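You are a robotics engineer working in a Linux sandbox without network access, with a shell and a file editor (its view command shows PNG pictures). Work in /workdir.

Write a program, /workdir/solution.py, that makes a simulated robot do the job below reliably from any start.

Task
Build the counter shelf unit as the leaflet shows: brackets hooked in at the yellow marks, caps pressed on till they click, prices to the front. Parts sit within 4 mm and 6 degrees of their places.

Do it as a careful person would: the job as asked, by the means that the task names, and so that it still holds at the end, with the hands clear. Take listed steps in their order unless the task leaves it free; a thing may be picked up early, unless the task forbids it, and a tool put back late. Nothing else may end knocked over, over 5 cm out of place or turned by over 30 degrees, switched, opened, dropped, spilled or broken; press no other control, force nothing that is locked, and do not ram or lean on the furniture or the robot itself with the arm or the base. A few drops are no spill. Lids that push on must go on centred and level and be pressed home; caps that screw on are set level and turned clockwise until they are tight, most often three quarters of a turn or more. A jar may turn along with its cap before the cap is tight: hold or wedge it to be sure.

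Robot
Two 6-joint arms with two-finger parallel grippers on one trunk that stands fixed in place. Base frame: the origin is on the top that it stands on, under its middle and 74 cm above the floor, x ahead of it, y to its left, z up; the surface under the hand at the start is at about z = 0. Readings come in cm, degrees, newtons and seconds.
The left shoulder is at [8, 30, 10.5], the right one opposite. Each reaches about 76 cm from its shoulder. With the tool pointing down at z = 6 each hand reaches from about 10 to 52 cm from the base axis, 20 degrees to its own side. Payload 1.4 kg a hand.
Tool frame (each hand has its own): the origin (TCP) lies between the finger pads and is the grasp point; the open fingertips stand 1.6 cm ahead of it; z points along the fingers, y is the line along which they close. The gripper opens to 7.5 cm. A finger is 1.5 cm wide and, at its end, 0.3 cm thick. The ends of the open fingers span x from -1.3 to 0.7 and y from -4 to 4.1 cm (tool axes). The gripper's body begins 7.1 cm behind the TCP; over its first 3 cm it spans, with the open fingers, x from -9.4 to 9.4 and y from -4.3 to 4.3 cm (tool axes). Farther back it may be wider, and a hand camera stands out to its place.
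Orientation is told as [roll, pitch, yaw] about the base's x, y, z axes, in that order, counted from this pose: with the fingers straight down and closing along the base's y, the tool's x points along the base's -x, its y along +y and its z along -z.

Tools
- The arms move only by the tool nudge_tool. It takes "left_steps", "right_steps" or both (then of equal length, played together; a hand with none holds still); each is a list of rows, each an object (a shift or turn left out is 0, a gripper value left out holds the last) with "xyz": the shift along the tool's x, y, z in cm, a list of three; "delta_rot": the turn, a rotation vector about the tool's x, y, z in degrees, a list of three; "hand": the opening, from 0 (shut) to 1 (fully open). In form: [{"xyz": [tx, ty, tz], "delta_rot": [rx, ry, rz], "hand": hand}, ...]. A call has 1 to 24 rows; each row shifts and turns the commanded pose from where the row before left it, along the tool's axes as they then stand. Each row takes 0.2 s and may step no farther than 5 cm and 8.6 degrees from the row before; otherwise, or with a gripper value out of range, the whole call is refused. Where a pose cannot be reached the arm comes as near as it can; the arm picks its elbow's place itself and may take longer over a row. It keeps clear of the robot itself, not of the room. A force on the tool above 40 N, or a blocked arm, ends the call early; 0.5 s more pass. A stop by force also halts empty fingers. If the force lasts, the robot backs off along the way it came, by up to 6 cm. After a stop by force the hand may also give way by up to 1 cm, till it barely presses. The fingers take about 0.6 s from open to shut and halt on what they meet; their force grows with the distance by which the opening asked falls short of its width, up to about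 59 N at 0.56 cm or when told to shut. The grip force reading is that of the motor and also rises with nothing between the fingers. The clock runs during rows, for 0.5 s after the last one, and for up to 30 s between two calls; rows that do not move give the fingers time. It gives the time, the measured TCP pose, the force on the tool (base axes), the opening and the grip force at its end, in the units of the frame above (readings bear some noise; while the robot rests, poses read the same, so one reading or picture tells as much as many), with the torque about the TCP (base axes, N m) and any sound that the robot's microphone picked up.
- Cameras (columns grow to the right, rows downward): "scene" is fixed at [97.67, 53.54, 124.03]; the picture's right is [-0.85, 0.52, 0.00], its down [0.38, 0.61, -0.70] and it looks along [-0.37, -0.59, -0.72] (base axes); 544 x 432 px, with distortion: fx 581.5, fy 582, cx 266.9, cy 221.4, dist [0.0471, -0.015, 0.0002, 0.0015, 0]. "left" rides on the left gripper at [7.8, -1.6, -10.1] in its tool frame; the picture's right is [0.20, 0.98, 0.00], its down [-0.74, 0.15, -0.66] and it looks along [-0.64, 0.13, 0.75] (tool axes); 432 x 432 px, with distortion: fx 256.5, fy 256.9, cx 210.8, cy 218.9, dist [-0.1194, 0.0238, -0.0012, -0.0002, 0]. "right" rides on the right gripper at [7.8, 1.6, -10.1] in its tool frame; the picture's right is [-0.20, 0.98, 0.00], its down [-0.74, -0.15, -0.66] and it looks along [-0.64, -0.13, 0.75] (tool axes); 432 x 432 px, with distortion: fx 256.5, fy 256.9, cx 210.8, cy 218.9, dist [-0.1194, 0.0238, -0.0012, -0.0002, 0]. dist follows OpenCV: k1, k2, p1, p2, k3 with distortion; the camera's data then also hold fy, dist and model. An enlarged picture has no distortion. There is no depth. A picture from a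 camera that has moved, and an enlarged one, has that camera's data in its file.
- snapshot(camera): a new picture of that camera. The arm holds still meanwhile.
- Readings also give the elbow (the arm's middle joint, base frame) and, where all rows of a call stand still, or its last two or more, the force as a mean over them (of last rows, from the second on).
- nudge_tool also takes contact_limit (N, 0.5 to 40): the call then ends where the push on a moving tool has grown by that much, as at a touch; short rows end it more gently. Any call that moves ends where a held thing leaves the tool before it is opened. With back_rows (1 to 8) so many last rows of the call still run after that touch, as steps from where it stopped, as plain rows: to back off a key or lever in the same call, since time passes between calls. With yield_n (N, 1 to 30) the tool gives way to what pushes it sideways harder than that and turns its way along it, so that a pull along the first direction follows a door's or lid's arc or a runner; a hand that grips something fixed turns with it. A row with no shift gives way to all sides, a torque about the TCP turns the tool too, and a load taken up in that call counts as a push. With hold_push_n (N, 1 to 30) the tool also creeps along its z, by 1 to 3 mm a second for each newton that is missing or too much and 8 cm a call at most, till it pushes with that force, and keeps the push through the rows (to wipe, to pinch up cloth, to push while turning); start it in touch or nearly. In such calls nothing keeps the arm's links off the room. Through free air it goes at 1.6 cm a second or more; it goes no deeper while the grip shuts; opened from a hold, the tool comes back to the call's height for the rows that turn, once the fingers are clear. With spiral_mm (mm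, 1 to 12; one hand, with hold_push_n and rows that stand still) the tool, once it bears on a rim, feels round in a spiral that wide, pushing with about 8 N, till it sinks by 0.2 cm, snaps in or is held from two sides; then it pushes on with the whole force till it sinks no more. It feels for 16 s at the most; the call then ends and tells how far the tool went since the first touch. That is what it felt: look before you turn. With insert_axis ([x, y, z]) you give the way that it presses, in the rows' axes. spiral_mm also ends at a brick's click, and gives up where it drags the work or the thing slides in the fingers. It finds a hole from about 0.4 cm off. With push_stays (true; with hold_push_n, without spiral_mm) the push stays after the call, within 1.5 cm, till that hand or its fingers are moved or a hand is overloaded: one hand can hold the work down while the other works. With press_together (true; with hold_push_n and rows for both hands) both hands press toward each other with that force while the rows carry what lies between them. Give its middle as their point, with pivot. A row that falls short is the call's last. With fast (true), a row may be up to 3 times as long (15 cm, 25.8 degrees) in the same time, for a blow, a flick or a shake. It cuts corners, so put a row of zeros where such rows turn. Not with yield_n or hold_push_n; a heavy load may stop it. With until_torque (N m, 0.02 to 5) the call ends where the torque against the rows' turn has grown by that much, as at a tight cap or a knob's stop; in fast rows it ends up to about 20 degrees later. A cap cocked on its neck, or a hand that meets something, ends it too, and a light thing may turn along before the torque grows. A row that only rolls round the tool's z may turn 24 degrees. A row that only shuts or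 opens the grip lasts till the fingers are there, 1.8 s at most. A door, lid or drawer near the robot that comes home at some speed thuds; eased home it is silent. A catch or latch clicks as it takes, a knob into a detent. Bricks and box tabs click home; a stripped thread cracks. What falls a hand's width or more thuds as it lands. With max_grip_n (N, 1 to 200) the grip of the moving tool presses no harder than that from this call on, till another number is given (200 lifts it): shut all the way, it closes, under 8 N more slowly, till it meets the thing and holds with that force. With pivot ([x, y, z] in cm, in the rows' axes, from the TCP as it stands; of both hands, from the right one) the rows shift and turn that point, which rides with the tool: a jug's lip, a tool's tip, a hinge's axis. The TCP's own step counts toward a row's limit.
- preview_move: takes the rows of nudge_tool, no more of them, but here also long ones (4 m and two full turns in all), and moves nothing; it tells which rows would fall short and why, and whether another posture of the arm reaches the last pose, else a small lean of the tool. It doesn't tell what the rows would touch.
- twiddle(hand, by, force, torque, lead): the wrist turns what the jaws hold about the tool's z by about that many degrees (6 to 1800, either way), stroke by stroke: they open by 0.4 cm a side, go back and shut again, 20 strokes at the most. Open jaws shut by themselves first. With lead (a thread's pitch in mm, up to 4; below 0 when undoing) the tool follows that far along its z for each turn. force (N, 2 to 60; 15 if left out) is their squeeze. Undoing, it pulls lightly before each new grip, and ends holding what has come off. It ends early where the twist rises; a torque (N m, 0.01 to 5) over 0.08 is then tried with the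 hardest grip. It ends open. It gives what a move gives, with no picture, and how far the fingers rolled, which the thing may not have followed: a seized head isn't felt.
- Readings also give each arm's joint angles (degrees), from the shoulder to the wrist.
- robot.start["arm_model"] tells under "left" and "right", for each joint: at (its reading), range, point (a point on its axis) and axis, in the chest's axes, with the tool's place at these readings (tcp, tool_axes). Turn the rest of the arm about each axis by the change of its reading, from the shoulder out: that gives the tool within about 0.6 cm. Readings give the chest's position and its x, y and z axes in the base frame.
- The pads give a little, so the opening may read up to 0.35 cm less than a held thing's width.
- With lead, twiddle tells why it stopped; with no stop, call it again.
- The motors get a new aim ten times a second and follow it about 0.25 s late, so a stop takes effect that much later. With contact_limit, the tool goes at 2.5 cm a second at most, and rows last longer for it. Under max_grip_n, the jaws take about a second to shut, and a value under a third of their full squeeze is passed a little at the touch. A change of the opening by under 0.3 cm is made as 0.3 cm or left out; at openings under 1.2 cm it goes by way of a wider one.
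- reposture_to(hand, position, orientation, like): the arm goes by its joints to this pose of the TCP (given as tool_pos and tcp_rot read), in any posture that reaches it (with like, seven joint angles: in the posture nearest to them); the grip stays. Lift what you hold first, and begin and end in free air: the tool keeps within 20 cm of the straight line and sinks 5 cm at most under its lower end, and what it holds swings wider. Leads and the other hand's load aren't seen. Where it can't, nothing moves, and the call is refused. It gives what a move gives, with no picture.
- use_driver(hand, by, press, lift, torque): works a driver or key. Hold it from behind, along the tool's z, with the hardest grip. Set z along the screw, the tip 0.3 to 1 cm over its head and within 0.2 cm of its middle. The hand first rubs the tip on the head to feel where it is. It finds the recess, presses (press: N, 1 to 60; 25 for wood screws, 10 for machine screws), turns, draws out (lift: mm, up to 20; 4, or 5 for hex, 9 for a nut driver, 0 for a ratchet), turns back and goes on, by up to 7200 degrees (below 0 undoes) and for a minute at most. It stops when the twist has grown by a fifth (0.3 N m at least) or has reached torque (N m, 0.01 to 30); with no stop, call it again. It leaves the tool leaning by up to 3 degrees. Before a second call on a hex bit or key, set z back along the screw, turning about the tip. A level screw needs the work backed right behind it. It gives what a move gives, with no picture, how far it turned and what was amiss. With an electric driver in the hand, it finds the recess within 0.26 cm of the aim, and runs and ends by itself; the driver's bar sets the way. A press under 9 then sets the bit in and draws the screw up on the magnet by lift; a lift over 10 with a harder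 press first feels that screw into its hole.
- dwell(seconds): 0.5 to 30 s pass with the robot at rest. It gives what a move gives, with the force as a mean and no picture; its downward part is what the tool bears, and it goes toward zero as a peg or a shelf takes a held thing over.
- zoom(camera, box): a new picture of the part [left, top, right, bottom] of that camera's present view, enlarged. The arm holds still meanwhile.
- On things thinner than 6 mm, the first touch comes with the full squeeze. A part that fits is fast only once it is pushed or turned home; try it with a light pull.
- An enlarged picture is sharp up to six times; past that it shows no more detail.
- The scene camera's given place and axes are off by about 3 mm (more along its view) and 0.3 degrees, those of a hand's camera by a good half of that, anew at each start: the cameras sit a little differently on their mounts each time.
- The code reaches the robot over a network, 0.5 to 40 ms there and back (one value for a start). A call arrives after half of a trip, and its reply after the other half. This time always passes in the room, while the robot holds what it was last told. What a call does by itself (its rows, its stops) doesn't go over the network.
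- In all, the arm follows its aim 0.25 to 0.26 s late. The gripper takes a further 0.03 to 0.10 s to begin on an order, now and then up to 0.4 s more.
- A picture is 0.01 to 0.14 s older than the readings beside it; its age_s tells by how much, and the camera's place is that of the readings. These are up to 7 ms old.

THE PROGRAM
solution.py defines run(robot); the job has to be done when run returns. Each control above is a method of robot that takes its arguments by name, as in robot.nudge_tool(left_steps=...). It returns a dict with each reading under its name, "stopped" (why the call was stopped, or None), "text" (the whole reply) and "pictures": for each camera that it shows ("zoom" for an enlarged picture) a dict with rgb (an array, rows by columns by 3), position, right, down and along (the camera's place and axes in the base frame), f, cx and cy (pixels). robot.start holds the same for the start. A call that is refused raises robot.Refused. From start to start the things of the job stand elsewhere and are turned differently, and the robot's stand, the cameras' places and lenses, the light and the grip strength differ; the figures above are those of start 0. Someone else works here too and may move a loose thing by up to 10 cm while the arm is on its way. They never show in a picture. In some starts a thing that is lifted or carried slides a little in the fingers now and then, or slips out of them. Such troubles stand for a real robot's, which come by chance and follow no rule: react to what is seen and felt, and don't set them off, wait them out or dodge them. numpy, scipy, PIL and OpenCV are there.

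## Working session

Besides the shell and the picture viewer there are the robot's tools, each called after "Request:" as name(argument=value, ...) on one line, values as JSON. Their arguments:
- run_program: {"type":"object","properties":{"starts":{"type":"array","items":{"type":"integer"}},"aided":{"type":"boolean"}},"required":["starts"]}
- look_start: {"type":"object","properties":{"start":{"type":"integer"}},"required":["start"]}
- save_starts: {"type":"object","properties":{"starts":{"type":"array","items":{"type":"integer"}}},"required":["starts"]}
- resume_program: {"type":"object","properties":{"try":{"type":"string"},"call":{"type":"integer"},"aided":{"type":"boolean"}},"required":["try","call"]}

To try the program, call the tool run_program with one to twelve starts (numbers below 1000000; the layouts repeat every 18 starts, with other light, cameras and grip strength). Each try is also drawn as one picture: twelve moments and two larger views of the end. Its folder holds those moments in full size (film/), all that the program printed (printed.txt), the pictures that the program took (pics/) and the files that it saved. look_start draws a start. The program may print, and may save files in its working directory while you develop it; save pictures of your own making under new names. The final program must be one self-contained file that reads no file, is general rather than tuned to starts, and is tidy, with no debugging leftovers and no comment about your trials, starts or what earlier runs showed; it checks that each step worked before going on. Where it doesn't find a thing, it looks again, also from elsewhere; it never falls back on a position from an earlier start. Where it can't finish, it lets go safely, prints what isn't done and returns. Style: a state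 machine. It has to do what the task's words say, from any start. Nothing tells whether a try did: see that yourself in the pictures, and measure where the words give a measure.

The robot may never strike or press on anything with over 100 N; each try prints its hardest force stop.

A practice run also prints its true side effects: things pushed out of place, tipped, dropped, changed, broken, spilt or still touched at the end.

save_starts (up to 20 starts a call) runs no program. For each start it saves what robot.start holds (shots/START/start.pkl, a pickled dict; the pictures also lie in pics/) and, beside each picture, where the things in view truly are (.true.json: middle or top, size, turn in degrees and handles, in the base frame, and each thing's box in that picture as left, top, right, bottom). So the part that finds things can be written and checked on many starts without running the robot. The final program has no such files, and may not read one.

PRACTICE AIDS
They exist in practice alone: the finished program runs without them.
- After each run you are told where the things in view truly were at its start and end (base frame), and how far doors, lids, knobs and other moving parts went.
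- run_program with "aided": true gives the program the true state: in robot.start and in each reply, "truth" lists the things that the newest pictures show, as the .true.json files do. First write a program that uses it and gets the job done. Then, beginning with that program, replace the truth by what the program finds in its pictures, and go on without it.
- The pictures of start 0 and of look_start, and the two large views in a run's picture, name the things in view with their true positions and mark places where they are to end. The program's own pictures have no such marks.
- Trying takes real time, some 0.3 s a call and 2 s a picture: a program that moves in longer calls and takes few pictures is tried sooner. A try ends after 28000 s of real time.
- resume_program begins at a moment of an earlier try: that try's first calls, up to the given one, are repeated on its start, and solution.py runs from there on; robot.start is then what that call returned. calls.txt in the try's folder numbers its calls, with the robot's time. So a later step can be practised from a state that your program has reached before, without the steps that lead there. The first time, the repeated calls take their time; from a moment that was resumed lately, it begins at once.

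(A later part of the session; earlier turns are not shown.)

```bash
cd /workdir && cp -r src src_v5 && wc -l src/*.py && cat src/45_search.py src/78_eyes.py
```

```text
    90 src/00_head.py
   108 src/10_arm.py
    85 src/20_shape.py
    81 src/25_parts.py
   148 src/30_world.py
   141 src/40_vision.py
   163 src/45_search.py
   138 src/50_plan.py
   192 src/60_motion.py
   105 src/70_grasp.py
    58 src/72_pass.py
    50 src/75_site.py
   183 src/78_eyes.py
   156 src/80_hands.py
   352 src/85_job.py
  2050 total


# ---------------------------------------------------------------- searching a picture for a thing

def unexplained(world, view, width):
    """A mask of the view, without the arms and without the edges of known things."""
    mask = np.ones(view.rgb.shape[:2], np.float32)
    spots = [(pixel, width) for pixel in Outline(world, view, world.things(), 3).pixels]
    for hand in SIDE:
        centres, radii = world.balls(hand)
        centres = carry(inv(world.pose(view.camera)), centres)
        spots += [(view.pixels(c), view.focal[0] * r / c[2]) for c, r in zip(centres, radii) if c[2] > r + 4]
    for pixel, radius in spots:
        cv2.circle(mask, tuple(pixel.round().astype(int).tolist()), int(radius + 0.5), 0, -1)
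    return mask


def edge_field(view, mask, pixels):
    """For a grid on a level plane, the edge through each cell: a complex number with twice the angle of its normal."""
    image = view.colours(pixels)
    slope = cv2.Sobel(image, cv2.CV_32F, 0, 1, scale=1 / 8) + 1j * cv2.Sobel(image, cv2.CV_32F, 1, 0, scale=1 / 8)
    square = (slope ** 2).sum(2)
    a, b, power = (cv2.GaussianBlur(v, (0, 0), 1.0) for v in (square.real, square.imag, (np.abs(slope) ** 2).sum(2)))
    free = cv2.remap(mask, *np.moveaxis(pixels.astype(np.float32), 2, 0), cv2.INTER_LINEAR)
    return (free * (a + 1j * b) / (cv2.dilate(power, None) + (3 * view.grain + 0.03 * image.mean(2)) ** 2)).astype(np.complex64)


def level_edges(shapes, eye, spacing):
    """Points along the level edges that the eye sees of some shapes, and the edges' directions as complex numbers."""
    rows = []
    for shape, T in shapes:
        tangents = shape.tangents @ T[:3, :3].T
        keep = shape.facing(carry(inv(T), eye)) & (np.abs(tangents[:, 2]) < 0.9) & (shape.rank % int(spacing / Shape.STEP) == 0)
        rows.append(np.c_[carry(T, shape.points[keep]), carry(T, (shape.points + 0.02 * shape.outward)[keep]), tangents[keep]])
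    rows = np.concatenate(rows)
    for shape, T in shapes:
        rows = rows[~shape.hides(carry(inv(T), eye), carry(inv(T), rows[:, 3:6]))]
    points, tangents = rows[:, :3], rows[:, 6:]
    run = unit(tangents - (points - eye) * tangents[:, 2:] / (points - eye)[:, 2:])
    return points, run[:, 0] + 1j * run[:, 1]


def distinct(found, name, count, apart):
    """The best of some scored poses of a thing, none of which is nearly another."""
    poses, marks = [], shape_of(name).middle if name.startswith('cap') else shape_of(name).bounds
    for score, T in sorted(found, key=lambda item: -item[0]):
        if len(poses) < count and all(np.max(norm(carry(T, marks) - carry(other, marks))) > apart for _, other in poses):
            poses.append((score, T))
    return poses


def likely_poses(world, view, members, rests, middle, span, count=5):
    """Scores and poses for a thing, with the members that ride on it, in one of its resting poses within the span of a point."""
    name, camera = next(iter(members)), world.pose(view.camera)
    size = norm(shape_of(name).high - shape_of(name).low)
    cell = np.clip(size / 100, 0.12, 0.4)
    rim, cells = int((size + 8) / cell), int(span / cell)
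    line = cell * np.arange(-cells - rim, cells + rim + 1)
    grid = box(middle[0] + line, middle[1] + line, (0,)).reshape(len(line), len(line), 3)
    mask = unexplained(world, view, 0.3 * view.focal[0] / norm(camera[:3, 3] - middle) + 1)
    places = grid[rim:rim + 2 * cells + 1:2, rim:rim + 2 * cells + 1:2]
    in_reach = (np.min([norm(places - arm.foot[:3, 3]) for arm in RECKONED.values()], 0) < 78) & (places[..., 0] > -5)
    fields, found = {}, []
    widest = 30 if name == 'leaflet' else 180  # the leaflet faces away from the wall
    for rest, yaw in itertools.product(rests, np.arange(-widest, widest, np.clip(90 / size, 2, 30))):
        T = turn(2, yaw) @ rest
        shapes = [(shape_of(part), T @ home) for part, home in members.items()]
        points, runs = level_edges(shapes, camera[:3, 3] - (*middle[:2], 0), 4 * cell)
        ways = (np.real((runs * np.exp(-1j * np.radians(yaw))) ** 2) > -0.9).astype(int)
        scores, counts = np.zeros((2, cells + 1, cells + 1), np.complex64), np.bincount(ways, minlength=2) + 2
        for (i, j, k), run, way in zip(np.round(points / cell).astype(int) + (rim, rim, 0), runs, ways):
            if k not in fields:
                fields[k] = edge_field(view, mask, view.pixels(carry(inv(camera), grid + k * cell * UP)))
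            scores[way] -= fields[k][i:i + 2 * cells + 1:2, j:j + 2 * cells + 1:2] * np.complex64(run ** -2)
        score = np.float32(scores.real.sum(0) / counts.sum() + (scores.real / counts[:, None, None]).min(0)) * in_reach
        peaks = np.argwhere((score == cv2.dilate(score, np.ones((9, 9)))) & (score > 0.7 * score.max()))
        found += [(score[tuple(peak)], at(*places[tuple(peak)]) @ T) for peak in peaks]
    return distinct(found, name, count, 2.5)


def standing_out(world, view, name):
    """How cleanly a thing's silhouette parts its own colour from that of the ground, up to 1."""
    camera = inv(world.pose(name)) @ world.pose(view.camera)
    colours = view.image[::3, ::3]
    pixels = 3 * box(*map(range, colours.shape[:2]), (0,))[:, 1::-1]
    far = carry(camera, 500 * np.c_[(pixels - view.centre) / view.focal, np.ones(len(pixels))])
    mask = shape_of(name).hides(camera[:3, 3], far).reshape(colours.shape[:2]).astype(np.uint8)
    brush = np.ones([int(0.4 * view.focal[0] / norm(camera[:3, 3])) * 2 + 3] * 2, np.uint8)
    inner, outer = colours[mask > cv2.erode(mask, brush)], colours[mask < cv2.dilate(mask, brush)]
    if not len(inner) or not len(outer):
        return 0.0
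    own, ground = np.median(colours[mask > 0], 0), np.median(outer, 0)
    return np.mean(norm(inner - own) < norm(inner - ground)) - np.mean(norm(outer - own) < norm(outer - ground))


def edge_distances(world, view, point):
    """For twelve directions, how far each pixel lies from an unexplained edge that runs that way, in cm at the point's distance."""
    scale = view.focal[0] / norm(world.pose(view.camera)[:3, 3] - point)
    image = cv2.GaussianBlur(view.image, (0, 0), 0.8)
    dx, dy = (cv2.Sobel(image, cv2.CV_32F, *order) / (view.grain + 0.003 * image) for order in ((1, 0), (0, 1)))
    edges = cv2.Canny(np.int16(dx), np.int16(dy), 10, 22, L2gradient=True) * unexplained(world, view, 0.1 * scale + 1) > 0
    angles = np.angle(((dx + 1j * dy) ** 2).sum(2))
    masks = [edges & (np.cos(angles - k * np.pi / 6) < -0.85) for k in range(12)]
    return np.array([cv2.distanceTransform(np.uint8(~mask), cv2.DIST_L2, 3) for mask in masks]) / scale


def jostled(poses, middle, degrees, shifts):
    """The poses, turned at random about a point of theirs and shifted at random."""
    turns = Rotation.from_rotvec(degrees * RNG.normal(size=(len(poses), 3)), degrees=True).as_matrix()
    moved = np.array(poses)
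    moved[:, :3, :3] = poses[:, :3, :3] @ turns
    moved[:, :3, 3] += (poses - moved)[:, :3, :3] @ middle + shifts * RNG.normal(size=(len(poses), 3))
    return moved


def fallen_poses(world, views, name, near, span, count=10):
    """Scores and poses for a part that may lie any way up, within about the span of the pose near."""
    shape = shape_of(name)
    k = RNG.choice(len(shape.points), 70, replace=False)
    maps = [edge_distances(world, view, near[:3, 3]) for view in views]
    swing = 115 / np.sqrt(norm(shape.high - shape.low) ** 2 - (shape.high - shape.low) ** 2)  # degrees that move its corners by a cm

    def score(poses, width):
        lowest = (poses[:, 2, :3] @ shape.corners.T).min(1) + poses[:, 2, 3]
        total = -0.3 * np.abs(lowest - lowest.clip(-0.3, carry(near, shape.corners)[:, 2].min() + 4))
        for view, distances in zip(views, maps):
            seen = (inv(world.pose(view.camera)) @ poses).transpose(0, 2, 1).astype(np.float32)
            points, tangents, first, second = (np.float32(vectors[k]) @ seen[:, :3, :3]
                                               for vectors in (shape.points, shape.tangents, *shape.faces.swapaxes(0, 1)))
            points += seen[:, 3:, :3]
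            first, second = ((face * points).sum(2) < 0 for face in (first, second))
            pixels = view.pixels(points)
            run = (view.pixels(points + 0.1 * tangents) - pixels) @ (1, 1j)
            x, y = np.moveaxis(pixels.round().clip(0, view.size - 1).astype(int), 2, 0)
            met = view.shows(pixels) / (1 + (distances[np.round(np.angle(run) * 12 / np.pi).astype(int) % 12, y, x] / width) ** 2)
            weights = np.where(shape.rounded[k], first != second, first | second) * np.abs(run)
            total += (weights * met).sum(1) / (weights.sum(1) + 1e-6) / len(views)
        return total

    sizes = span * RNG.uniform(0.03, 0.6, (20, 10000, 1))
    poses = [jostled(np.tile(near, (len(size), 1, 1)), shape.middle, size * swing, size * (1, 1, 0.6)) for size in sizes]
    poses = np.concatenate([batch[np.argsort(score(batch, 0.7))[-12:]] for batch in poses])
    for width in (0.7, 0.6, 0.5, 0.4, 0.3, 0.25, 0.2, 0.15):
        poses = jostled(np.repeat(poses, 50, 0), shape.middle, 0.7 * width * swing, 0.7 * width)
        scores = score(poses, width)
        best = 50 * np.arange(len(poses) // 50) + scores.reshape(-1, 50).argmax(1)
        poses, scores = poses[best], scores[best]
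    if len(shape.planes) == 1:  # a plain solid looks the same when turned over: take it to have turned least
        flips = at(*shape.middle) @ np.array([at(), turn(0, 180), turn(1, 180), turn(2, 180)]) @ at(*-shape.middle)
        poses = [max(T @ flips, key=lambda flipped: (flipped * near)[:3, :3].sum()) for T in poses]
    return distinct(zip(scores, poses), name, count, 1)


def is_turned_over(world, view, name):
    """Whether a rail shows print on what is taken for its back, or none on what is taken for its front."""
    camera = inv(world.pose(name)) @ world.pose(view.camera)
    line = box((0.47 * np.sign(camera[0, 3]),), np.arange(-10, 10, 0.1), (-1.3,))
    pixels = view.pixels(carry(inv(camera), line))
    seen = view.shows(pixels) & ~world.hidden(world.pose(view.camera)[:3, 3], carry(world.pose(name), line))
    if seen.mean() < 0.5 or abs(unit(camera[:3, 3])[0]) < 0.4:
        return None
    shade = np.log(view.colours(pixels[None, seen])[0, :, :2].sum(1) + 20)
    return (np.percentile(np.abs(shade[3:] - shade[:-3]), 70) > 0.06) != (camera[0, 3] > 0)


# ---------------------------------------------------------------- finding and measuring things

REST = {'right': np.array([-15, -20, 80, 60, 0, 0.0]), 'left': np.array([40, -20, 80, 60, 0, 0.0])}
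SURROUNDINGS = ('leaflet', 'pole', 'mount', 'clutter', 'wall')
STANDING = ('rack', 'base', 'tray', 'board', 'cap 1', 'cap 2')
STANCE = {'cap': (0.45, spread(0.2, 0, 0.4, 0.15))}  # height and doubt of loose parts


def corners_of(world, names):
    return np.concatenate([carry(world.pose(name), shape_of(name).bounds) for name in names])


def around(points, margin):
    return (np.reshape(points, (-1, 1, 3)) + box(*[(-margin, margin)] * 3)).reshape(-1, 3)


class Eyes(Rig):
    """What the cameras can tell of a thing."""

    def kit(self):
        return [name for name in self.world.things() if kind_of(name) not in SURROUNDINGS]

    def lies_loose(self, name):
        return name in STEPS and self.world.parent[name] is None

    def rest(self, hand):
        if np.abs(self.world.posture(hand) - REST[hand]).max() > 6:
            self.travel(hand, REST[hand])

    def doubt_arm(self, hand, size):
        self.world.loosen(hand + ' zeros', 0.7 * size * ZEROS_SPREAD)
        self.world.loosen(hand + ' play', 2 * size * PLAY)

    def doubt_all(self, size):
        """Doubt where the scene's camera and all that it has measured stand to the arms."""
        names = [name for name in self.world.things() if self.world.parent[name] is None and name in ['leaflet'] + self.kit()]
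        self.world.loosen_together(names + ['scene camera'], size * spread(0, 0.6, 1.0, 0))

    def align(self, view):
        """Fit a view to the kit. For a hand's camera, that tells where the arm truly is."""
        hand = view.camera.split()[0]
        doubts = (self.doubt_arm, [(hand, size) for size in (0, 0.3, 1)], 0.75) if hand in SIDE else ()
        return self.kit() and recognise(self.world, [view], self.kit(), (), *doubts)

    def look(self, name, cameras, points=None, size=1.0):
        """Measure a thing anew, with those around it. It may have slid on its seat, or slid or swung between the pads."""
        world, holder = self.world, self.world.parent[name]
        points = around(corners_of(world, [name]), 1.5) if points is None else points
        views = [self.zoom(camera, points) for camera in cameras]
        others = [other for other in self.kit() if other != name]
        for other in others:
            world.loosen(other, spread(0, 0.05, 0.015, 0) * (world.parent[other] is None))

        def doubt(own, arms=0, shoved=0, slip=np.eye(4)):
            for hand in SIDE.keys() & cameras:
                self.doubt_arm(hand, arms)
            for other in self.kit():
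                world.loosen(other, shoved * spread(0, 2, 0.6, 0) * (world.parent[other] is None))
            if holder in SIDE:
                world.value[name] = slip @ world.value[name]
                world.loosen(name, own * np.array([0.5, 2, 0.5, 0.2, 0.02, 0.2]), world.pose(holder) @ PAD)
            else:
                world.loosen(name, own * spread(0.3, 0.5, 0.15, 0.12 if self.lies_loose(name) else 0.03))

        slips = [at(*-length * unit(world.pose(holder)[2, :3] * (1, 0, 1))) for length in (1, 2, 3)]
        slips += [PAD @ turn(1, sign * swing) @ inv(PAD) for swing in range(12, 97, 12) for sign in (-1, 1)]
        rounds = [(size,), (3.5,), (size, 0.3), (size, 0, 1)], [(3, 0, 0, slip) for slip in slips if holder in SIDE]
        if not any(recognise(world, views, [name], others, doubt, guesses) for guesses in rounds):
            raise Trouble(f'the {name} is not where it was thought to be')

    def watch(self, hand, points, way, distances=(14, 36)):
        """Bring a hand's camera to where it adds most to the other cameras' sight of some points, clear of the other tool's way."""
        trial, busy = copy.deepcopy(self.world), OTHER[hand]
        options = postures_to_see(trial, hand, points.mean(0), distances, 2)
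        gaps = np.full(len(options), 3.0)

        def suppose(arm, q):
            trial.joints[arm] = q - trial.give(arm, q)

        def sight(camera):
            T, lens = trial.pose(camera + ' camera'), self.lens[camera]
            rays = unit(points - T[:3, 3])
            seen = ~trial.hidden(T[:3, 3], points) & lens.shows(lens.pixels(carry(inv(T), points)), 20)
            return seen[:, None, None] * (np.eye(3) - rays[:, :, None] * rays[:, None])

        def haze(q):
            suppose(hand, q)
            return np.trace(inv(known + 0.5 * sight('scene') + sight(hand)).sum(0))

        for T in way[::-1]:
            suppose(busy, trial.arm(busy).posture(T))
            gaps = np.minimum(gaps, Space(trial, hand).clearance(options, 3))
        known = 0.15 * np.eye(3) + 0.5 * sight(busy)
        for q in sorted(options[gaps > max(gaps.max() - 0.5, 1.2)][:100], key=haze)[:3]:
            with contextlib.suppress(Trouble):
                self.travel(hand, q)
                break

    def search(self, camera, members, middle, span):
        """Search one camera's view for the first of the members, on which the others ride, and take up the best match."""
        name, best = next(iter(members)), (0, None)
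        height, doubt = STANCE.get(kind_of(name), (0, spread(0, 2, 0.5, 0)))
        wide = self.zoom(camera, middle + box((-span, span), (-span, span), (0,)))
        self.align(wide)
        options = likely_poses(self.world, wide, members, [at(z=height)], middle, span, 7)
        for score, T in options:
            if score < max(0.35, 0.75 * options[0][0] * bool(best[1])):
                break
            close = self.zoom(camera, around(np.concatenate([carry(T @ home, shape_of(part).bounds) for part, home in members.items()]), 2))
            trial = copy.deepcopy(self.world)
            for part, home in members.items():
                trial.put(part, home, spread(0.7, 0.3, 0.05, 0.02), name)
            trial.put(name, T, doubt * (1 if self.kit() else 2.5))
            share = fit(trial, [close], members)[0]
            merit = share + score / 5 + (standing_out(trial, close, name) if name in STEPS else 0)
            apart = all(norm((trial.pose(name) - trial.pose(other))[:3, 3]) > 2 for other in self.kit() if kind_of(other) == kind_of(name))
            if apart and share > (0.6 if name == 'leaflet' else 0.7) and merit > best[0]:
                best = merit, trial
        if best[1]:
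            vars(self.world).update(vars(best[1]))
        return best[1] is not None

    def find(self, members, middle, span, tries=4):
        """Search with the scene's camera and, if that fails, with the nearer hand's from several sides."""
        hand = 'left' if middle[1] > 0 else 'right'
        for k in range(tries):
            if k:
                options = postures_to_see(self.world, hand, middle, (35, 60), floor=32)
                self.travel(hand, options[RNG.integers(len(options))])
            with self.world.without(members):
                if any(self.search(camera, members, middle, span) for camera in ['scene'] + [hand] * bool(k)):
                    return True
        return False

    def find_kit(self):
        """Find whatever is not known yet. The table beyond the rack may bear other things, so the arms keep high there."""
        world, camera = self.world, self.world.pose('scene camera')
        everywhere = camera[:3, 3] - camera[:3, 2] * camera[2, 3] / camera[2, 2], 55
        for name in (*STANDING, 'leaflet'):
            members = {name: np.eye(4), **{part: T for part, (holder, T) in HOMES.items() if holder == name}}
            region = (carry(world.pose('tray'), (5, 5, 0)), 20) if name.startswith('cap') else everywhere
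            if name not in world.value and not self.find(members, *region) and name != 'leaflet':
                raise Trouble(f'the {name} cannot be found')
        world.put('clutter', at(*world.pose('rack')[:2, 3] + (0, 35)), np.zeros(6))

    def find_part(self, name):
        """Find a part where it last was or, any way up, round that place, looking from ever farther away."""
        world, last = self.world, self.world.pose(name)
        corners, hand = corners_of(world, [name]), 'left' if last[1, 3] > 0 else 'right'
        for span in (8, 11, 16, 25):
            self.watch(hand, corners, [world.pose(OTHER[hand])], (18 + span, 32 + span))
            views = [self.zoom(camera, around(corners, 0.7 * span)) for camera in ('scene', hand)]
            with world.without([name]):
                for view in views:
                    self.align(view)
            if recognise(world, views, [name], doubt=lambda: world.loosen(name, spread(1, 1, 0.1, 0.1)), need=0.88):
                return True
            with world.without([name]):
                trials = []
                for score, T in fallen_poses(world, views, name, last, span):
                    trial = copy.deepcopy(world)
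                    trial.put(name, T, spread(2, 2, 0.2, 0.2))
                    trials.append((score + fit(trial, views, [name])[0], trial))
                merit, trial = max(trials, key=lambda item: item[0])
                if merit > 1.4:
                    vars(world).update(vars(trial))
                    world.loosen(name, spread(2, 1, 0.1, 0.1))
                    return True
        return False

    def take_stock(self):
        """Check that the things that stand on the table are where they were, and search round about for those that are not."""
        world = self.world
        view = self.zoom('scene', corners_of(world, self.kit()))
        for name in [name for name in self.kit() if name in STANDING and world.parent[name] is None]:
            members = {part: inv(world.pose(name)) @ world.pose(part) for part in [name] + world.riders(name)}
            outline = Outline(world, view, members, 3)
            if len(outline.points) > 10:
                places, weights = view.steps_across(outline.pixels, outline.normals, 3)
                if ((weights * (np.abs(places) < 1.2)).max(1) > 0.15).mean() < 0.55:
                    self.find(members, world.pose(name)[:3, 3], 14, tries=1)
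```

```bash
cd /workdir && cat src/80_hands.py src/85_job.py
```

```text
# ---------------------------------------------------------------- handling things

MATES = {'upright': box((-1.3, 1.3), (-1.4, 1.4), (0,)), 'panel': box((0,), (-10, 10), (0,)), 'cap': box((0,), (0,), (0,)),
         'bracket': box((-1,), (0,), (-0.5, -3.5)), 'shelf': box((-4, 4), (-11, 11), (0,)), 'rail': box((0,), (-11, 11), (-2.6,))}
EFFORTS = ((0.4, 0.2), (0.6, 0.35), (0.7, 0.5), (1.5, 0.3), (3, 0.3))  # newtons of push, and width of feeling round
DRAG = {'base': 13, 'rack': 4}
RELIEF = {'base': 11 * UP, 'rack': 0 * UP}  # the hand bears part of the heavy base's weight


class Hands(Eyes):
    """What the hands can do with a thing."""

    def move_to(self, hand, T):
        self.travel(hand, self.world.arm(hand).posture(T))

    def set_fingers(self, hand, opening):
        """Open or shut the empty fingers, where they meet nothing."""
        world = self.world
        if abs(opening - world.opening[hand]) > 0.25:
            if min(Space(world, hand, width).gap(world.posture(hand)) for width in np.linspace(world.opening[hand], opening, 5)) < 1:
                self.rest(hand)
            self.grip(hand, opening)

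    def reach(self, hand, name, grasp, opening=None):
        """Bring the fingers to a thing, looking at it on the way. They keep to the side that has more room."""
        world = self.world
        self.set_fingers(hand, GRASPS[kind_of(name)].opening(grasp) if opening is None else opening)
        aims = grasp @ np.array([at(y=side) for side in (0, -0.25, 0.25)])
        aim = aims[Space(world, hand, ignore=[name]).gap(world.arm(hand).posture(world.pose(name) @ aims), 0.7).argmax()]
        approach = inv(world.pose(name)) @ way_out(world, hand, world.pose(name) @ aim)
        self.move_to(hand, world.pose(name) @ approach)
        self.look(name, [hand, 'scene'], size=0.7)
        self.settle(hand, world.pose(name) @ between(aim, approach, 0.5), within=0.12)
        self.look(name, [hand], size=0.7)
        self.settle(hand, world.pose(name) @ between(aim, approach, 0.5), within=0.2)
        for shake in (0, 1, 1):
            self.glide(hand, world.pose(name) @ aim, 0.25 - 0.22 * shake, shake=shake)
            if norm((world.pose(hand) - world.pose(name) @ aim)[:3, 3]) < 0.3 + 0.3 * shake:
                return
        raise Trouble(f'the {hand} fingers do not get to the {name}')

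    def holds(self, hand, name, grasp):
        width = GRASPS[kind_of(name)].width(grasp)
        return max(width - 0.4, 0.1) < self.world.opening[hand] < width + 0.3

    def take_hold(self, hand, name, grasp):
        self.grip(hand, 0)
        if not self.holds(hand, name, grasp):
            raise Trouble(f'the {hand} hand did not get the {name}')

    def let_go(self, hand):
        """Stop pushing, open and draw back."""
        self.relax(hand)
        self.grip(hand, min(1.3 * self.world.opening[hand] + 1.3, 7.5))
        self.glide(hand, way_out(self.world, hand, self.world.pose(hand)))

    def slide(self, hand, name, way):
        """Slide a thing over the table through these poses, pushing as hard as its friction turns out to need."""
        world, shape, drag = self.world, shape_of(name), DRAG[name]
        hold, feet = inv(world.pose(name)) @ world.pose(hand), shape.bounds[::2]
        for goal in way:
            for _ in range(6):
                moves = carry(goal, feet) - carry(world.pose(name), feet)
                if norm(moves).max() < 1.0:
                    break
                push = np.mean([force_at(foot, drag * unit(move)) for foot, move in zip(carry(goal, feet), moves)], 0)
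                self.glide(hand, goal @ hold, push=push + force_at((goal @ hold @ PAD)[:3, 3], RELIEF[name]))
                T = flat(world.pose(hand) @ inv(hold))
                world.value[name] = at(*((world.pose(hand) - T @ hold) @ PAD)[:2, 3]) @ T
                lag = ((carry(goal, feet) - carry(world.pose(name), feet)) * unit(moves)).sum(1).mean()
                drag = np.clip(drag + 1.5 * lag, 1, DRAG[name] + 10)
            else:
                raise Trouble(f'the {name} does not slide')
        world.loosen(name, spread(0, 2, 0.5, 0))

    def slider(self, name, way, poses, opening=5):
        """The hand and grasp that take a thing farthest along a way, and how many of its poses they reach."""
        world, options = self.world, []
        moving = [name] + world.riders(name)
        forces = DRAG[name] * unit(np.diff([T[:3, 3] for T in way], axis=0)) + RELIEF[name]
        for hand in SIDE:
            arm, body = world.arm(hand), Space(world, hand, opening, self.kit() + ['leaflet'], alone=True, floor=-10)
            body.arm = RECKONED[hand]  # the robot refuses orders that would take it into itself
            room = Space(world, hand, opening, moving, alone=True).room((np.array(way)[:, None] @ poses)[:, :, None])
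            room[0] = Space(world, hand, 1.4 * opening, [name], alone=True).room(way[0] @ poses[:, None])
            orders, harder = (np.array([strained(arm, T @ poses, size * force) for T, force in zip(way, [forces[0], *forces])])
                              for size in (1, 1.5))
            strain = np.abs(orders - arm.posture(np.array(way)[:, None] @ poses)).max(-1)
            fine = np.minimum.accumulate((room > 0.4) & (strain < MOST_STRAIN) & [body.clearance(q) > 0.3 for q in orders])
            room = np.minimum(room, [body.gap(q) + 1 for q in harder]) + RNG.uniform(0, 0.5, len(poses))
            merit = fine.sum(0) + ((0.4 * room - 0.1 * strain) * fine).sum(0) / fine.sum(0).clip(1)
            options.append((merit.max(), hand, poses[merit.argmax()], fine.sum(0)[merit.argmax()]))
        _, hand, grasp, count = max(options)
        if count < 2:
            raise Trouble(f'no hand can slide the {name}')
        self.rest(OTHER[hand])
        return hand, grasp, count

    def tool_way(self, name):
        return way_of(self.world, name) @ inv(self.world.value[name])

    def misses(self, name, goal):
        """How far each of a part's mating points is from where it would be at the goal."""
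        mates = MATES[kind_of(name)]
        return carry(goal, mates) - carry(self.world.pose(name), mates)

    def feel(self, name, goal, direction, force, width):
        """Push the held part on while it circles round the goal, outward and back in, so that it finds a gap or comes unstuck."""
        hand, hold = self.world.parent[name], inv(self.world.value[name])
        mates = carry(goal, MATES[kind_of(name)])
        middle, k = mates.mean(0), np.arange(1, 21)
        sides = np.c_[np.cos(0.9 * k), np.sin(0.9 * k)] @ [goal[:3, 1], np.cross(direction, goal[:3, 1])] * np.sin(k * np.pi / 20)[:, None]
        twists = 2.5 * width * norm(sides) * np.sin(1.45 * k)
        poses = [at(*middle) @ screw(np.r_[twist * direction, width * side]) @ at(*-middle) @ goal @ hold for twist, side in zip(twists, sides)]
        pushes = [force_at(middle, force * (direction + 0.5 * side)) for side in sides]
        self.follow(hand, self.world.arm(hand).posture(np.array(poses)), pushes, 0.5)

    def advance(self, name, start, end):
        """Work the held part along a straight leg of its way, with more effort where it sticks."""
        world = self.world
        hand, hold = world.parent[name], inv(world.value[name])
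        length, direction, level, stuck = norm((end - start)[:3, 3]), unit((end - start)[:3, 3]), 0, False
        levers = np.cross(carry(inv(hold @ PAD), MATES[kind_of(name)]), direction @ (end @ hold)[:3, :3])[:, 1]

        def short():
            return (self.misses(name, end) @ direction).max()

        for _ in range(40):
            before = short()
            if before < 0.2 + 0.06 * (level + stuck) or level == len(EFFORTS):
                break
            stride = 0.15 if stuck else np.clip(length - before - 1, 0.45, 3)
            goal = at(*-direction * max(before - stride, 0)) @ end
            if stuck:
                force, width = EFFORTS[level]
                self.feel(name, goal, direction, min(force, GRIP_TORQUE / max(np.abs(levers).max(), 1)), width)
                stuck, level = before - short() < 0.13, (level + 1) * (before - short() < 0.25)
            else:
                self.glide(hand, goal @ hold, 0.08, shake=1.0)
                stuck = before - short() < max(0.7 * min(stride, before) - 0.15, 0.15)
                level *= stuck

    def set_down(self, hand, name, origin):
        """Put a held part back where it came from or, failing that, on a free part of the table."""
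        world = self.world
        spots = [at(*RNG.uniform((15, -60), (40, 30)), -shape_of(name).low[2]) @ turn(2, RNG.uniform(0, 360)) for _ in range(2000)]
        ways = np.array([[at(z=z) @ T @ inv(world.value[name]) for z in (LIFT[kind_of(name)], 0.1)] for T in [origin] + spots])
        room = np.r_[10 * Space(world, hand, ignore=[name]).room(ways[:1]), Space(world, hand, floor=-0.5).room(ways[1:])]
        if room.max() > 0.1:
            self.move_to(hand, ways[room.argmax(), 0])
            self.settle(hand, ways[room.argmax(), 0])
            self.advance(name, *ways[room.argmax()] @ world.value[name])
        world.put(name, world.pose(name), spread(1, 1, 0.1, 0.1))
        self.let_go(hand)


# ---------------------------------------------------------------- the job

SLACK = 1.0  # between the shut fingers and what they are about to shove
RACK_SHOVES = Grasps('rack', 0, pinches([(-13.5, 1.5, 1.7)], (-20, 0, 20), range(15, 61, 5))).poses
BASE_SHOVES = Grasps('base', 0, pinches([(8.8 + SLACK, 0, 1.7)], (90, 270), range(-30, 31, 10))).poses
PRESSES = {'upright': (4, 8), 'panel': (2,), 'cap': (10, 18, 23, 28, 33), 'bracket': (3, 6), 'shelf': (2,), 'rail': (4, 8)}  # newtons
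GUIDED = ('upright', 'panel')  # once entered, these slide home by their own weight
CAMERAS = ('left', 'right', 'scene')
MOST_VISITS = 9  # to one state for one part


class Job(Hands):
    """The state machine: each state does one step and gives the next state."""

    def __init__(self, robot):
        super().__init__(robot)
        self.todo, self.faults, self.visits = list(STEPS), [], collections.Counter()
        self.stage = 'survey'  # the state to go on from after trouble
        self.way_back = []  # tool poses that lead a part out of its seat
        self.spots = []  # where on its bearer a part that was let go may be
        self.sightings = {hand: [REST[hand]] for hand in SIDE}  # the postures from which the arms have been measured
        self.rack_home = self.origin = self.outlook = self.meeting = None
        for name, T in (('pole', at()), ('wall', at()), *(('mount ' + hand, flat(RECKONED[hand].foot)) for hand in SIDE)):
            self.world.put(name, T, np.zeros(6))

    def attempt(self, state):
        self.visits[state.__name__] += 1
        if self.visits[state.__name__] > MOST_VISITS:
            return self.give_up
        try:
            return state()
        except Trouble as trouble:
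            print(f'{state.__name__}: {trouble}')
            return self.recover

    def lose(self, name):
        """Take a part to have fallen back to where it was picked up, if it was over that place, or else straight down."""
        world, T, self.stage = self.world, self.world.pose(name), 'pick'
        below = carry(T, shape_of(name).middle) - np.outer(np.arange(80), UP)
        gaps = [shape_of(other).distance(carry(inv(world.pose(other)), below)) for other in self.kit() if other != name]
        fall = np.argmax(np.min([below[:, 2], *gaps], 0) < 1)
        world.put(name, self.origin if norm((T - self.origin)[:2, 3]) < 3 else at(z=-fall) @ T, np.zeros(6))

    def survey(self):
        """Raise the arms, pointing at the scene's camera so that they hide least, and find the kit."""
        world = self.world
        for hand in SIDE:
            raised = np.r_[np.clip(RECKONED[hand].posture(world.pose('scene camera'))[0], -60, 60), REST[hand][1:]]
            self.anchor(hand, world.joints[hand] + (0, -6, 0, 0, 0, 0))
            self.drive(hand, [np.r_[world.joints[hand][0], raised[1:]], raised])
        self.find_kit()
        for names in (self.kit(), ['rack'], ['base'], ['tray'], ['board']):
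            self.align(self.zoom('scene', corners_of(world, names)))
        self.doubt_all(1)
        return self.calibrate

    def calibrate(self):
        """Learn each arm's errors by looking at the kit from different postures."""
        world, self.stage = self.world, 'calibrate'
        for hand, seen in self.sightings.items():
            self.rest(OTHER[hand])
            for name in ('rack', 'base', 'rack', 'tray' if hand == 'right' else 'rack') * 3:
                if len(seen) < 6:
                    options = postures_to_see(world, hand, corners_of(world, ['rack', name, name]).mean(0), (28, 50))
                    q = options[RNG.choice(cdist(options, seen).min(1).argsort()[len(options) // 2:])]
                    self.travel(hand, q)
                    if self.align(self.snapshot(hand)):
                        seen.append(q)
                    else:
                        self.take_stock()
        self.rest(hand)
        self.take_stock()
        self.rack_home = world.pose('rack')
        return self.clear_way

    def clear_way(self):
        """Shove the rack forward, if the base cannot pass it."""
        world, self.stage = self.world, 'clear_way'
        shift, _ = way_to_site(world)
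        if shift > 0:
            way = [world.pose('rack') @ at(x) for x in np.linspace(0, shift + 1.5, shift // 2 + 2)]
            hand, shove, _ = self.slider('rack', way, RACK_SHOVES, 0)
            self.reach(hand, 'rack', shove, 0)
            self.slide(hand, 'rack', way[1:])
            self.let_go(hand)
            self.rest(hand)
            self.look('rack', ['scene'])
            return self.clear_way
        return self.move_base

    def move_base(self):
        """Drag the base by its ridge to where both arms reach it."""
        world = self.world
        if norm(corners_of(world, ['base']) - carry(SITE, SHAPES['base'].bounds)).max() < 2:
            return self.back_up
        way = [world.pose('base')] + way_to_site(world)[1]
        hand, grasp, count = self.slider('base', way, GRASPS['base'].poses)
        self.reach(hand, 'base', grasp)
        self.take_hold(hand, 'base', grasp)
        self.slide(hand, 'base', way[1:count])
        self.let_go(hand)
        self.look('base', [hand, 'scene'])
        return self.move_base

    def back_up(self):
        """Shove the base back with both hands, till the rack will have room near its old place."""
        world, self.stage = self.world, 'back_up'
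        site = at(np.clip(carry(self.rack_home, SHAPES['rack'].bounds)[:, 0].min() - SHAPES['base'].high[0] + 2.5, 14.3, 19))
        if (corners_of(world, ['base']) - carry(site, SHAPES['base'].bounds))[:, 0].max() < 0.7 or self.visits['back_up'] > 3:
            return self.pick
        ways, drags = {}, dict.fromkeys(SIDE, 8.0)
        for hand in SIDE:
            poses = at(y=11.5 * SIDE[hand]) @ BASE_SHOVES
            room = Space(world, hand, 0, ['base'], alone=True).room(np.array([world.pose('base'), at(-4) @ site]) @ poses[:, None])
            shove = poses[np.argmax(room - SIDE[hand] * poses[:, 1, 2])]
            self.reach(hand, 'base', shove, 0)
            ways[hand] = at((site @ shove - world.pose(hand))[0, 3] - SLACK - 0.25 * (1 + self.visits['back_up'])) @ world.pose(hand)
        for hand in list(SIDE) * 14:
            left_over = (world.pose(hand) - ways[hand])[0, 3]
            if left_over > 0.2:
                goal = at(max(left_over - 1.2, 0)) @ ways[hand]
                self.glide(hand, goal, push=force_at((goal @ PAD)[:3, 3], (-drags[hand], 0, 0)))
                drags[hand] = np.clip(drags[hand] + 2 * (world.pose(hand) - goal)[0, 3], 7, 16)
        world.put('base', at(y=world.pose('base')[1, 3]) @ site, spread(0, 2, 0.5, 0))
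        for hand in SIDE:
            self.let_go(hand)
        self.look('base', [hand, 'scene'])
        return self.back_up

    def pick(self):
        """Take up whichever of the like parts is easiest to bring to the next place."""
        world, name = self.world, self.todo[0]
        self.take_stock()
        self.stage, self.outlook, options = 'pick', Outlook(world, name, 50 * min(self.visits['pick'], 4)), []
        for other, hand in itertools.product(self.todo, SIDE):
            if kind_of(other) == kind_of(name):
                costs = cramp(room_to_pick(world, hand, other)[0]) + self.outlook.costs[hand]
                options.append((costs.min(), other, hand, costs.argmin()))
        cost, other, hand, k = min(options)
        if np.isinf(cost):
            raise Trouble(f'no hand can take the {name}')
        world.swap(name, other)
        grasp = self.outlook.grasps.poses[k]
        self.rest(OTHER[hand])
        grasp = room_to_pick(world, hand, name, grasp[None])[1][0] @ grasp
        self.reach(hand, name, grasp)
        self.take_hold(hand, name, grasp)
        self.origin = world.pose(name)
        world.put(name, inv(grasp), np.zeros(6), hand)
        lifted = at(z=LIFT[kind_of(name)]) @ world.pose(hand)
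        self.glide(hand, lifted, 0.15, shake=1.0)
        self.settle(hand, lifted, within=0.5)
        if norm((world.pose(hand) - lifted)[:3, 3]) > 0.8:
            raise Trouble(f'the {name} does not come free')
        return self.bring

    def bring(self):
        """See how the part sits in the hand, and whether that hand can fit it."""
        world, name = self.world, self.todo[0]
        hand = world.parent[name]
        self.look(name, [hand, 'scene'])
        hold = inv(world.value[name])[None]
        grasps, costs = self.outlook.passes(hand, hold, 200)
        if cramp(room_to_fit(world, hand, name, hold)[0]) < costs.min():
            return self.offer
        for k in np.argsort(costs[0])[:12]:
            meeting = meeting_pose(world, name, grasps[k]) if np.isfinite(costs[0, k]) else None
            if meeting is not None:
                self.meeting = meeting, grasps[k]
                return self.hand_over
        self.set_down(hand, name, self.origin)
        return self.pick

    def hand_over(self):
        world, name, (meeting, grasp) = self.world, self.todo[0], self.meeting
        giver, taker = world.parent[name], OTHER[world.parent[name]]
        self.rest(taker)
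        self.move_to(giver, meeting @ inv(world.value[name]))
        self.reach(taker, name, grasp)
        self.take_hold(taker, name, grasp)
        world.put(name, inv(grasp), np.zeros(6), taker)
        self.let_go(giver)
        return self.bring

    def offer(self):
        """Hold the part just before its place, with the other hand's camera looking on, and correct by sight."""
        world, name = self.world, self.todo[0]
        hand, mates = world.parent[name], MATES[kind_of(name)]
        self.rest(OTHER[hand])
        twist = room_to_fit(world, hand, name, inv(world.value[name])[None])[1][0]
        world.put(name, world.value[name] @ inv(twist), np.zeros(6), hand)
        start, entered, _ = self.tool_way(name)
        self.move_to(hand, way_out(world, hand, start, 2.5, unit((start - entered)[:3, 3])))
        self.watch(OTHER[hand], around(carry(way_of(world, name)[0], mates), 0.7), self.tool_way(name))
        world.loosen('base', spread(0, 0.3, 0.06, 0))
        for bearer in STEPS.keys() & STEPS[name][0]:
            world.loosen(bearer, spread(0.15, 0.4, 0.06, 0.02))
            world.observe(bearer, way_of(world, bearer)[-1][:3, 3], 0.25 if bearer.startswith('shelf') else 0.08)
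        for k in range(6):
            self.look(name, CAMERAS, around(carry(way_of(world, name)[0], mates), 4 if k else 7), 0.3 if k else 1)
            if k and norm(self.misses(name, way_of(world, name)[0])).max() < 0.12 + 0.04 * k:
                break
            if room_to_fit(world, hand, name, inv(world.value[name])[None])[0] < -0.15:
                raise Trouble(f'the {name} has shifted in the hand')
            self.settle(hand, self.tool_way(name)[0], carry(world.value[name], mates))
        return self.enter

    def enter(self):
        """Work the part into the mouth of its seat, and see that it is in."""
        world, name = self.world, self.todo[0]
        self.way_back, self.clicked = [self.tool_way(name)[0]], False
        self.advance(name, *way_of(world, name)[:2])
        self.look(name, CAMERAS, around(carry(world.pose(name), MATES[kind_of(name)]), 4), 0.5)
        if norm(self.misses(name, way_of(world, name)[1])).max() > 0.6 and not self.clicked:
            raise Trouble(f'the {name} does not go in')
        self.way_back.append(self.tool_way(name)[1])
        return self.seat

    def seat(self):
        """Take the part to its seat and press it home, a cap till it clicks."""
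        world, name = self.world, self.todo[0]
        hand, T = world.parent[name], self.tool_way(name)[-1]
        if kind_of(name) in GUIDED:
            self.stage = 'release'
        if not name.startswith('cap'):
            self.advance(name, *way_of(world, name)[1:])
        if norm((world.pose(hand) - T)[:3, 3]) < 1.5:
            for force in PRESSES[kind_of(name)]:
                if not self.clicked:
                    self.glide(hand, T, 0.02, shake=1.0, push=force_at((T @ PAD)[:3, 3], -force * UP))
            self.glide(hand, T)
        if not self.clicked and self.stage != 'release':
            self.look(name, CAMERAS)
            if name.startswith('cap') or not sits_right(world, name, 1.5):
                raise Trouble(f'the {name} is not home')
        return self.release

    def release(self):
        world, name = self.world, self.todo[0]
        hand, bearers = world.parent[name], STEPS[name][0]
        parent = bearers[0] if len(bearers) == 1 else 'base'
        self.stage, self.way_back = 'inspect', []
        self.spots = [inv(world.pose(parent)) @ T for T in (way_of(world, name)[-1], world.pose(name))]
        world.put(name, self.spots[1], np.zeros(6), parent)
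        self.let_go(hand)
        return self.inspect

    def inspect(self):
        """See whether the part sits right, now that it is let go."""
        world, name = self.world, self.todo[0]
        for spot in self.spots:
            with contextlib.suppress(Trouble):
                world.put(name, spot, spread(1, 1, 0.1, 0.2), world.parent[name])
                self.look(name, CAMERAS)
                break
        else:
            if self.visits['inspect'] > 1:
                self.lose(name)
            raise Trouble(f'the {name} is not on its seat')
        if not sits_right(world, name):
            return self.retake
        self.todo.pop(0)
        self.visits.clear()
        self.stage = 'pick' if self.todo else 'return_rack'
        return getattr(self, self.stage)

    def retake(self):
        """Take hold again of a part that is not quite home."""
        world, name = self.world, self.todo[0]
        grasps, way = GRASPS[kind_of(name)], [world.pose(name), way_of(world, name)[-1]]
        rooms = {hand: grasps.room(world, hand, name, way) for hand in SIDE}
        _, hand, k = min((cost, hand, k) for hand in SIDE for k, cost in enumerate(cramp(rooms[hand][0]) + grasps.flaw))
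        grasp = rooms[hand][1][k] @ grasps.poses[k]
        self.rest(OTHER[hand])
        self.reach(hand, name, grasp)
        self.take_hold(hand, name, grasp)
        world.put(name, inv(world.pose(hand)) @ world.pose(name), np.zeros(6), hand)
        self.stage, self.way_back = 'pick', list(self.tool_way(name)[:2])
        return self.seat

    def return_rack(self):
        """Slide the rack back towards its old place, as far as the base lets it."""
        world = self.world
        self.take_stock()
        start = world.pose('rack')
        spots = np.array([self.rack_home @ at(x) for x in np.arange(0, 15, 0.2)])
        goal = spots[np.argmax([ground_gap(world.pose('base'), SHAPES['rack'], T) > 0 for T in spots])]
        if norm((start - self.rack_home)[:3, 3]) < 3 or norm((start - goal)[:3, 3]) < 0.7 or self.visits['return_rack'] > 3:
            return self.finish
        way = [between(start, goal @ at(-0.8), share) for share in np.linspace(0, 1, int(norm((start - goal)[:3, 3]) / 2) + 2)]
        hand, grasp, count = self.slider('rack', way, GRASPS['rack'].poses)
        self.reach(hand, 'rack', grasp)
        self.take_hold(hand, 'rack', grasp)
        self.slide(hand, 'rack', way[1:count])
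        self.let_go(hand)
        self.look('rack', [hand, 'scene'])
        return self.return_rack

    def finish(self):
        self.stage = 'finish'
        for hand in SIDE:
            self.rest(hand)
        if norm((self.world.pose('rack') - self.rack_home)[:3, 3]) > 5:
            self.faults.append('the rack is not back in its place')

    def recover(self):
        """After trouble: get the hands free, see what has changed, and go on from a safe state."""
        world, carrying = self.world, False
        if self.stage == 'release' or self.clicked and self.way_back:
            return self.release
        for hand in SIDE:
            self.relax(hand)
            for name in world.riders(hand):
                if not self.holds(hand, name, inv(world.value[name])):
                    if self.way_back:
                        return self.release
                    self.lose(name)
            if not world.riders(hand) and Space(world, hand, 0).gap(world.posture(hand)) < 2:
                self.let_go(hand)
            while world.riders(hand) and self.way_back:
                self.glide(hand, self.way_back.pop(), 0.1, shake=1.0)
            carrying = carrying or world.riders(hand)
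        if carrying:
            return self.bring
        if self.stage != 'survey':
            for hand in SIDE:
                self.rest(hand)
            self.take_stock()
        if self.stage == 'pick' and not self.find_part(self.todo[0]):
            return self.give_up
        return getattr(self, self.stage)

    def give_up(self):
        """Put down what is held and draw the hands clear."""
        for hand in SIDE:
            for name in self.world.riders(hand):
                with contextlib.suppress(Trouble):
                    self.set_down(hand, name, self.origin)
            with contextlib.suppress(Trouble):
                self.let_go(hand)
                self.rest(hand)


def run(robot):
    job = Job(robot)
    state = job.survey
    while state:
        state = job.attempt(state)
    faults = job.faults + [f'the {name} is not fitted' for name in job.todo]
    print('Not done: ' + '; '.join(faults) if faults else 'The shelf unit is built.')
```

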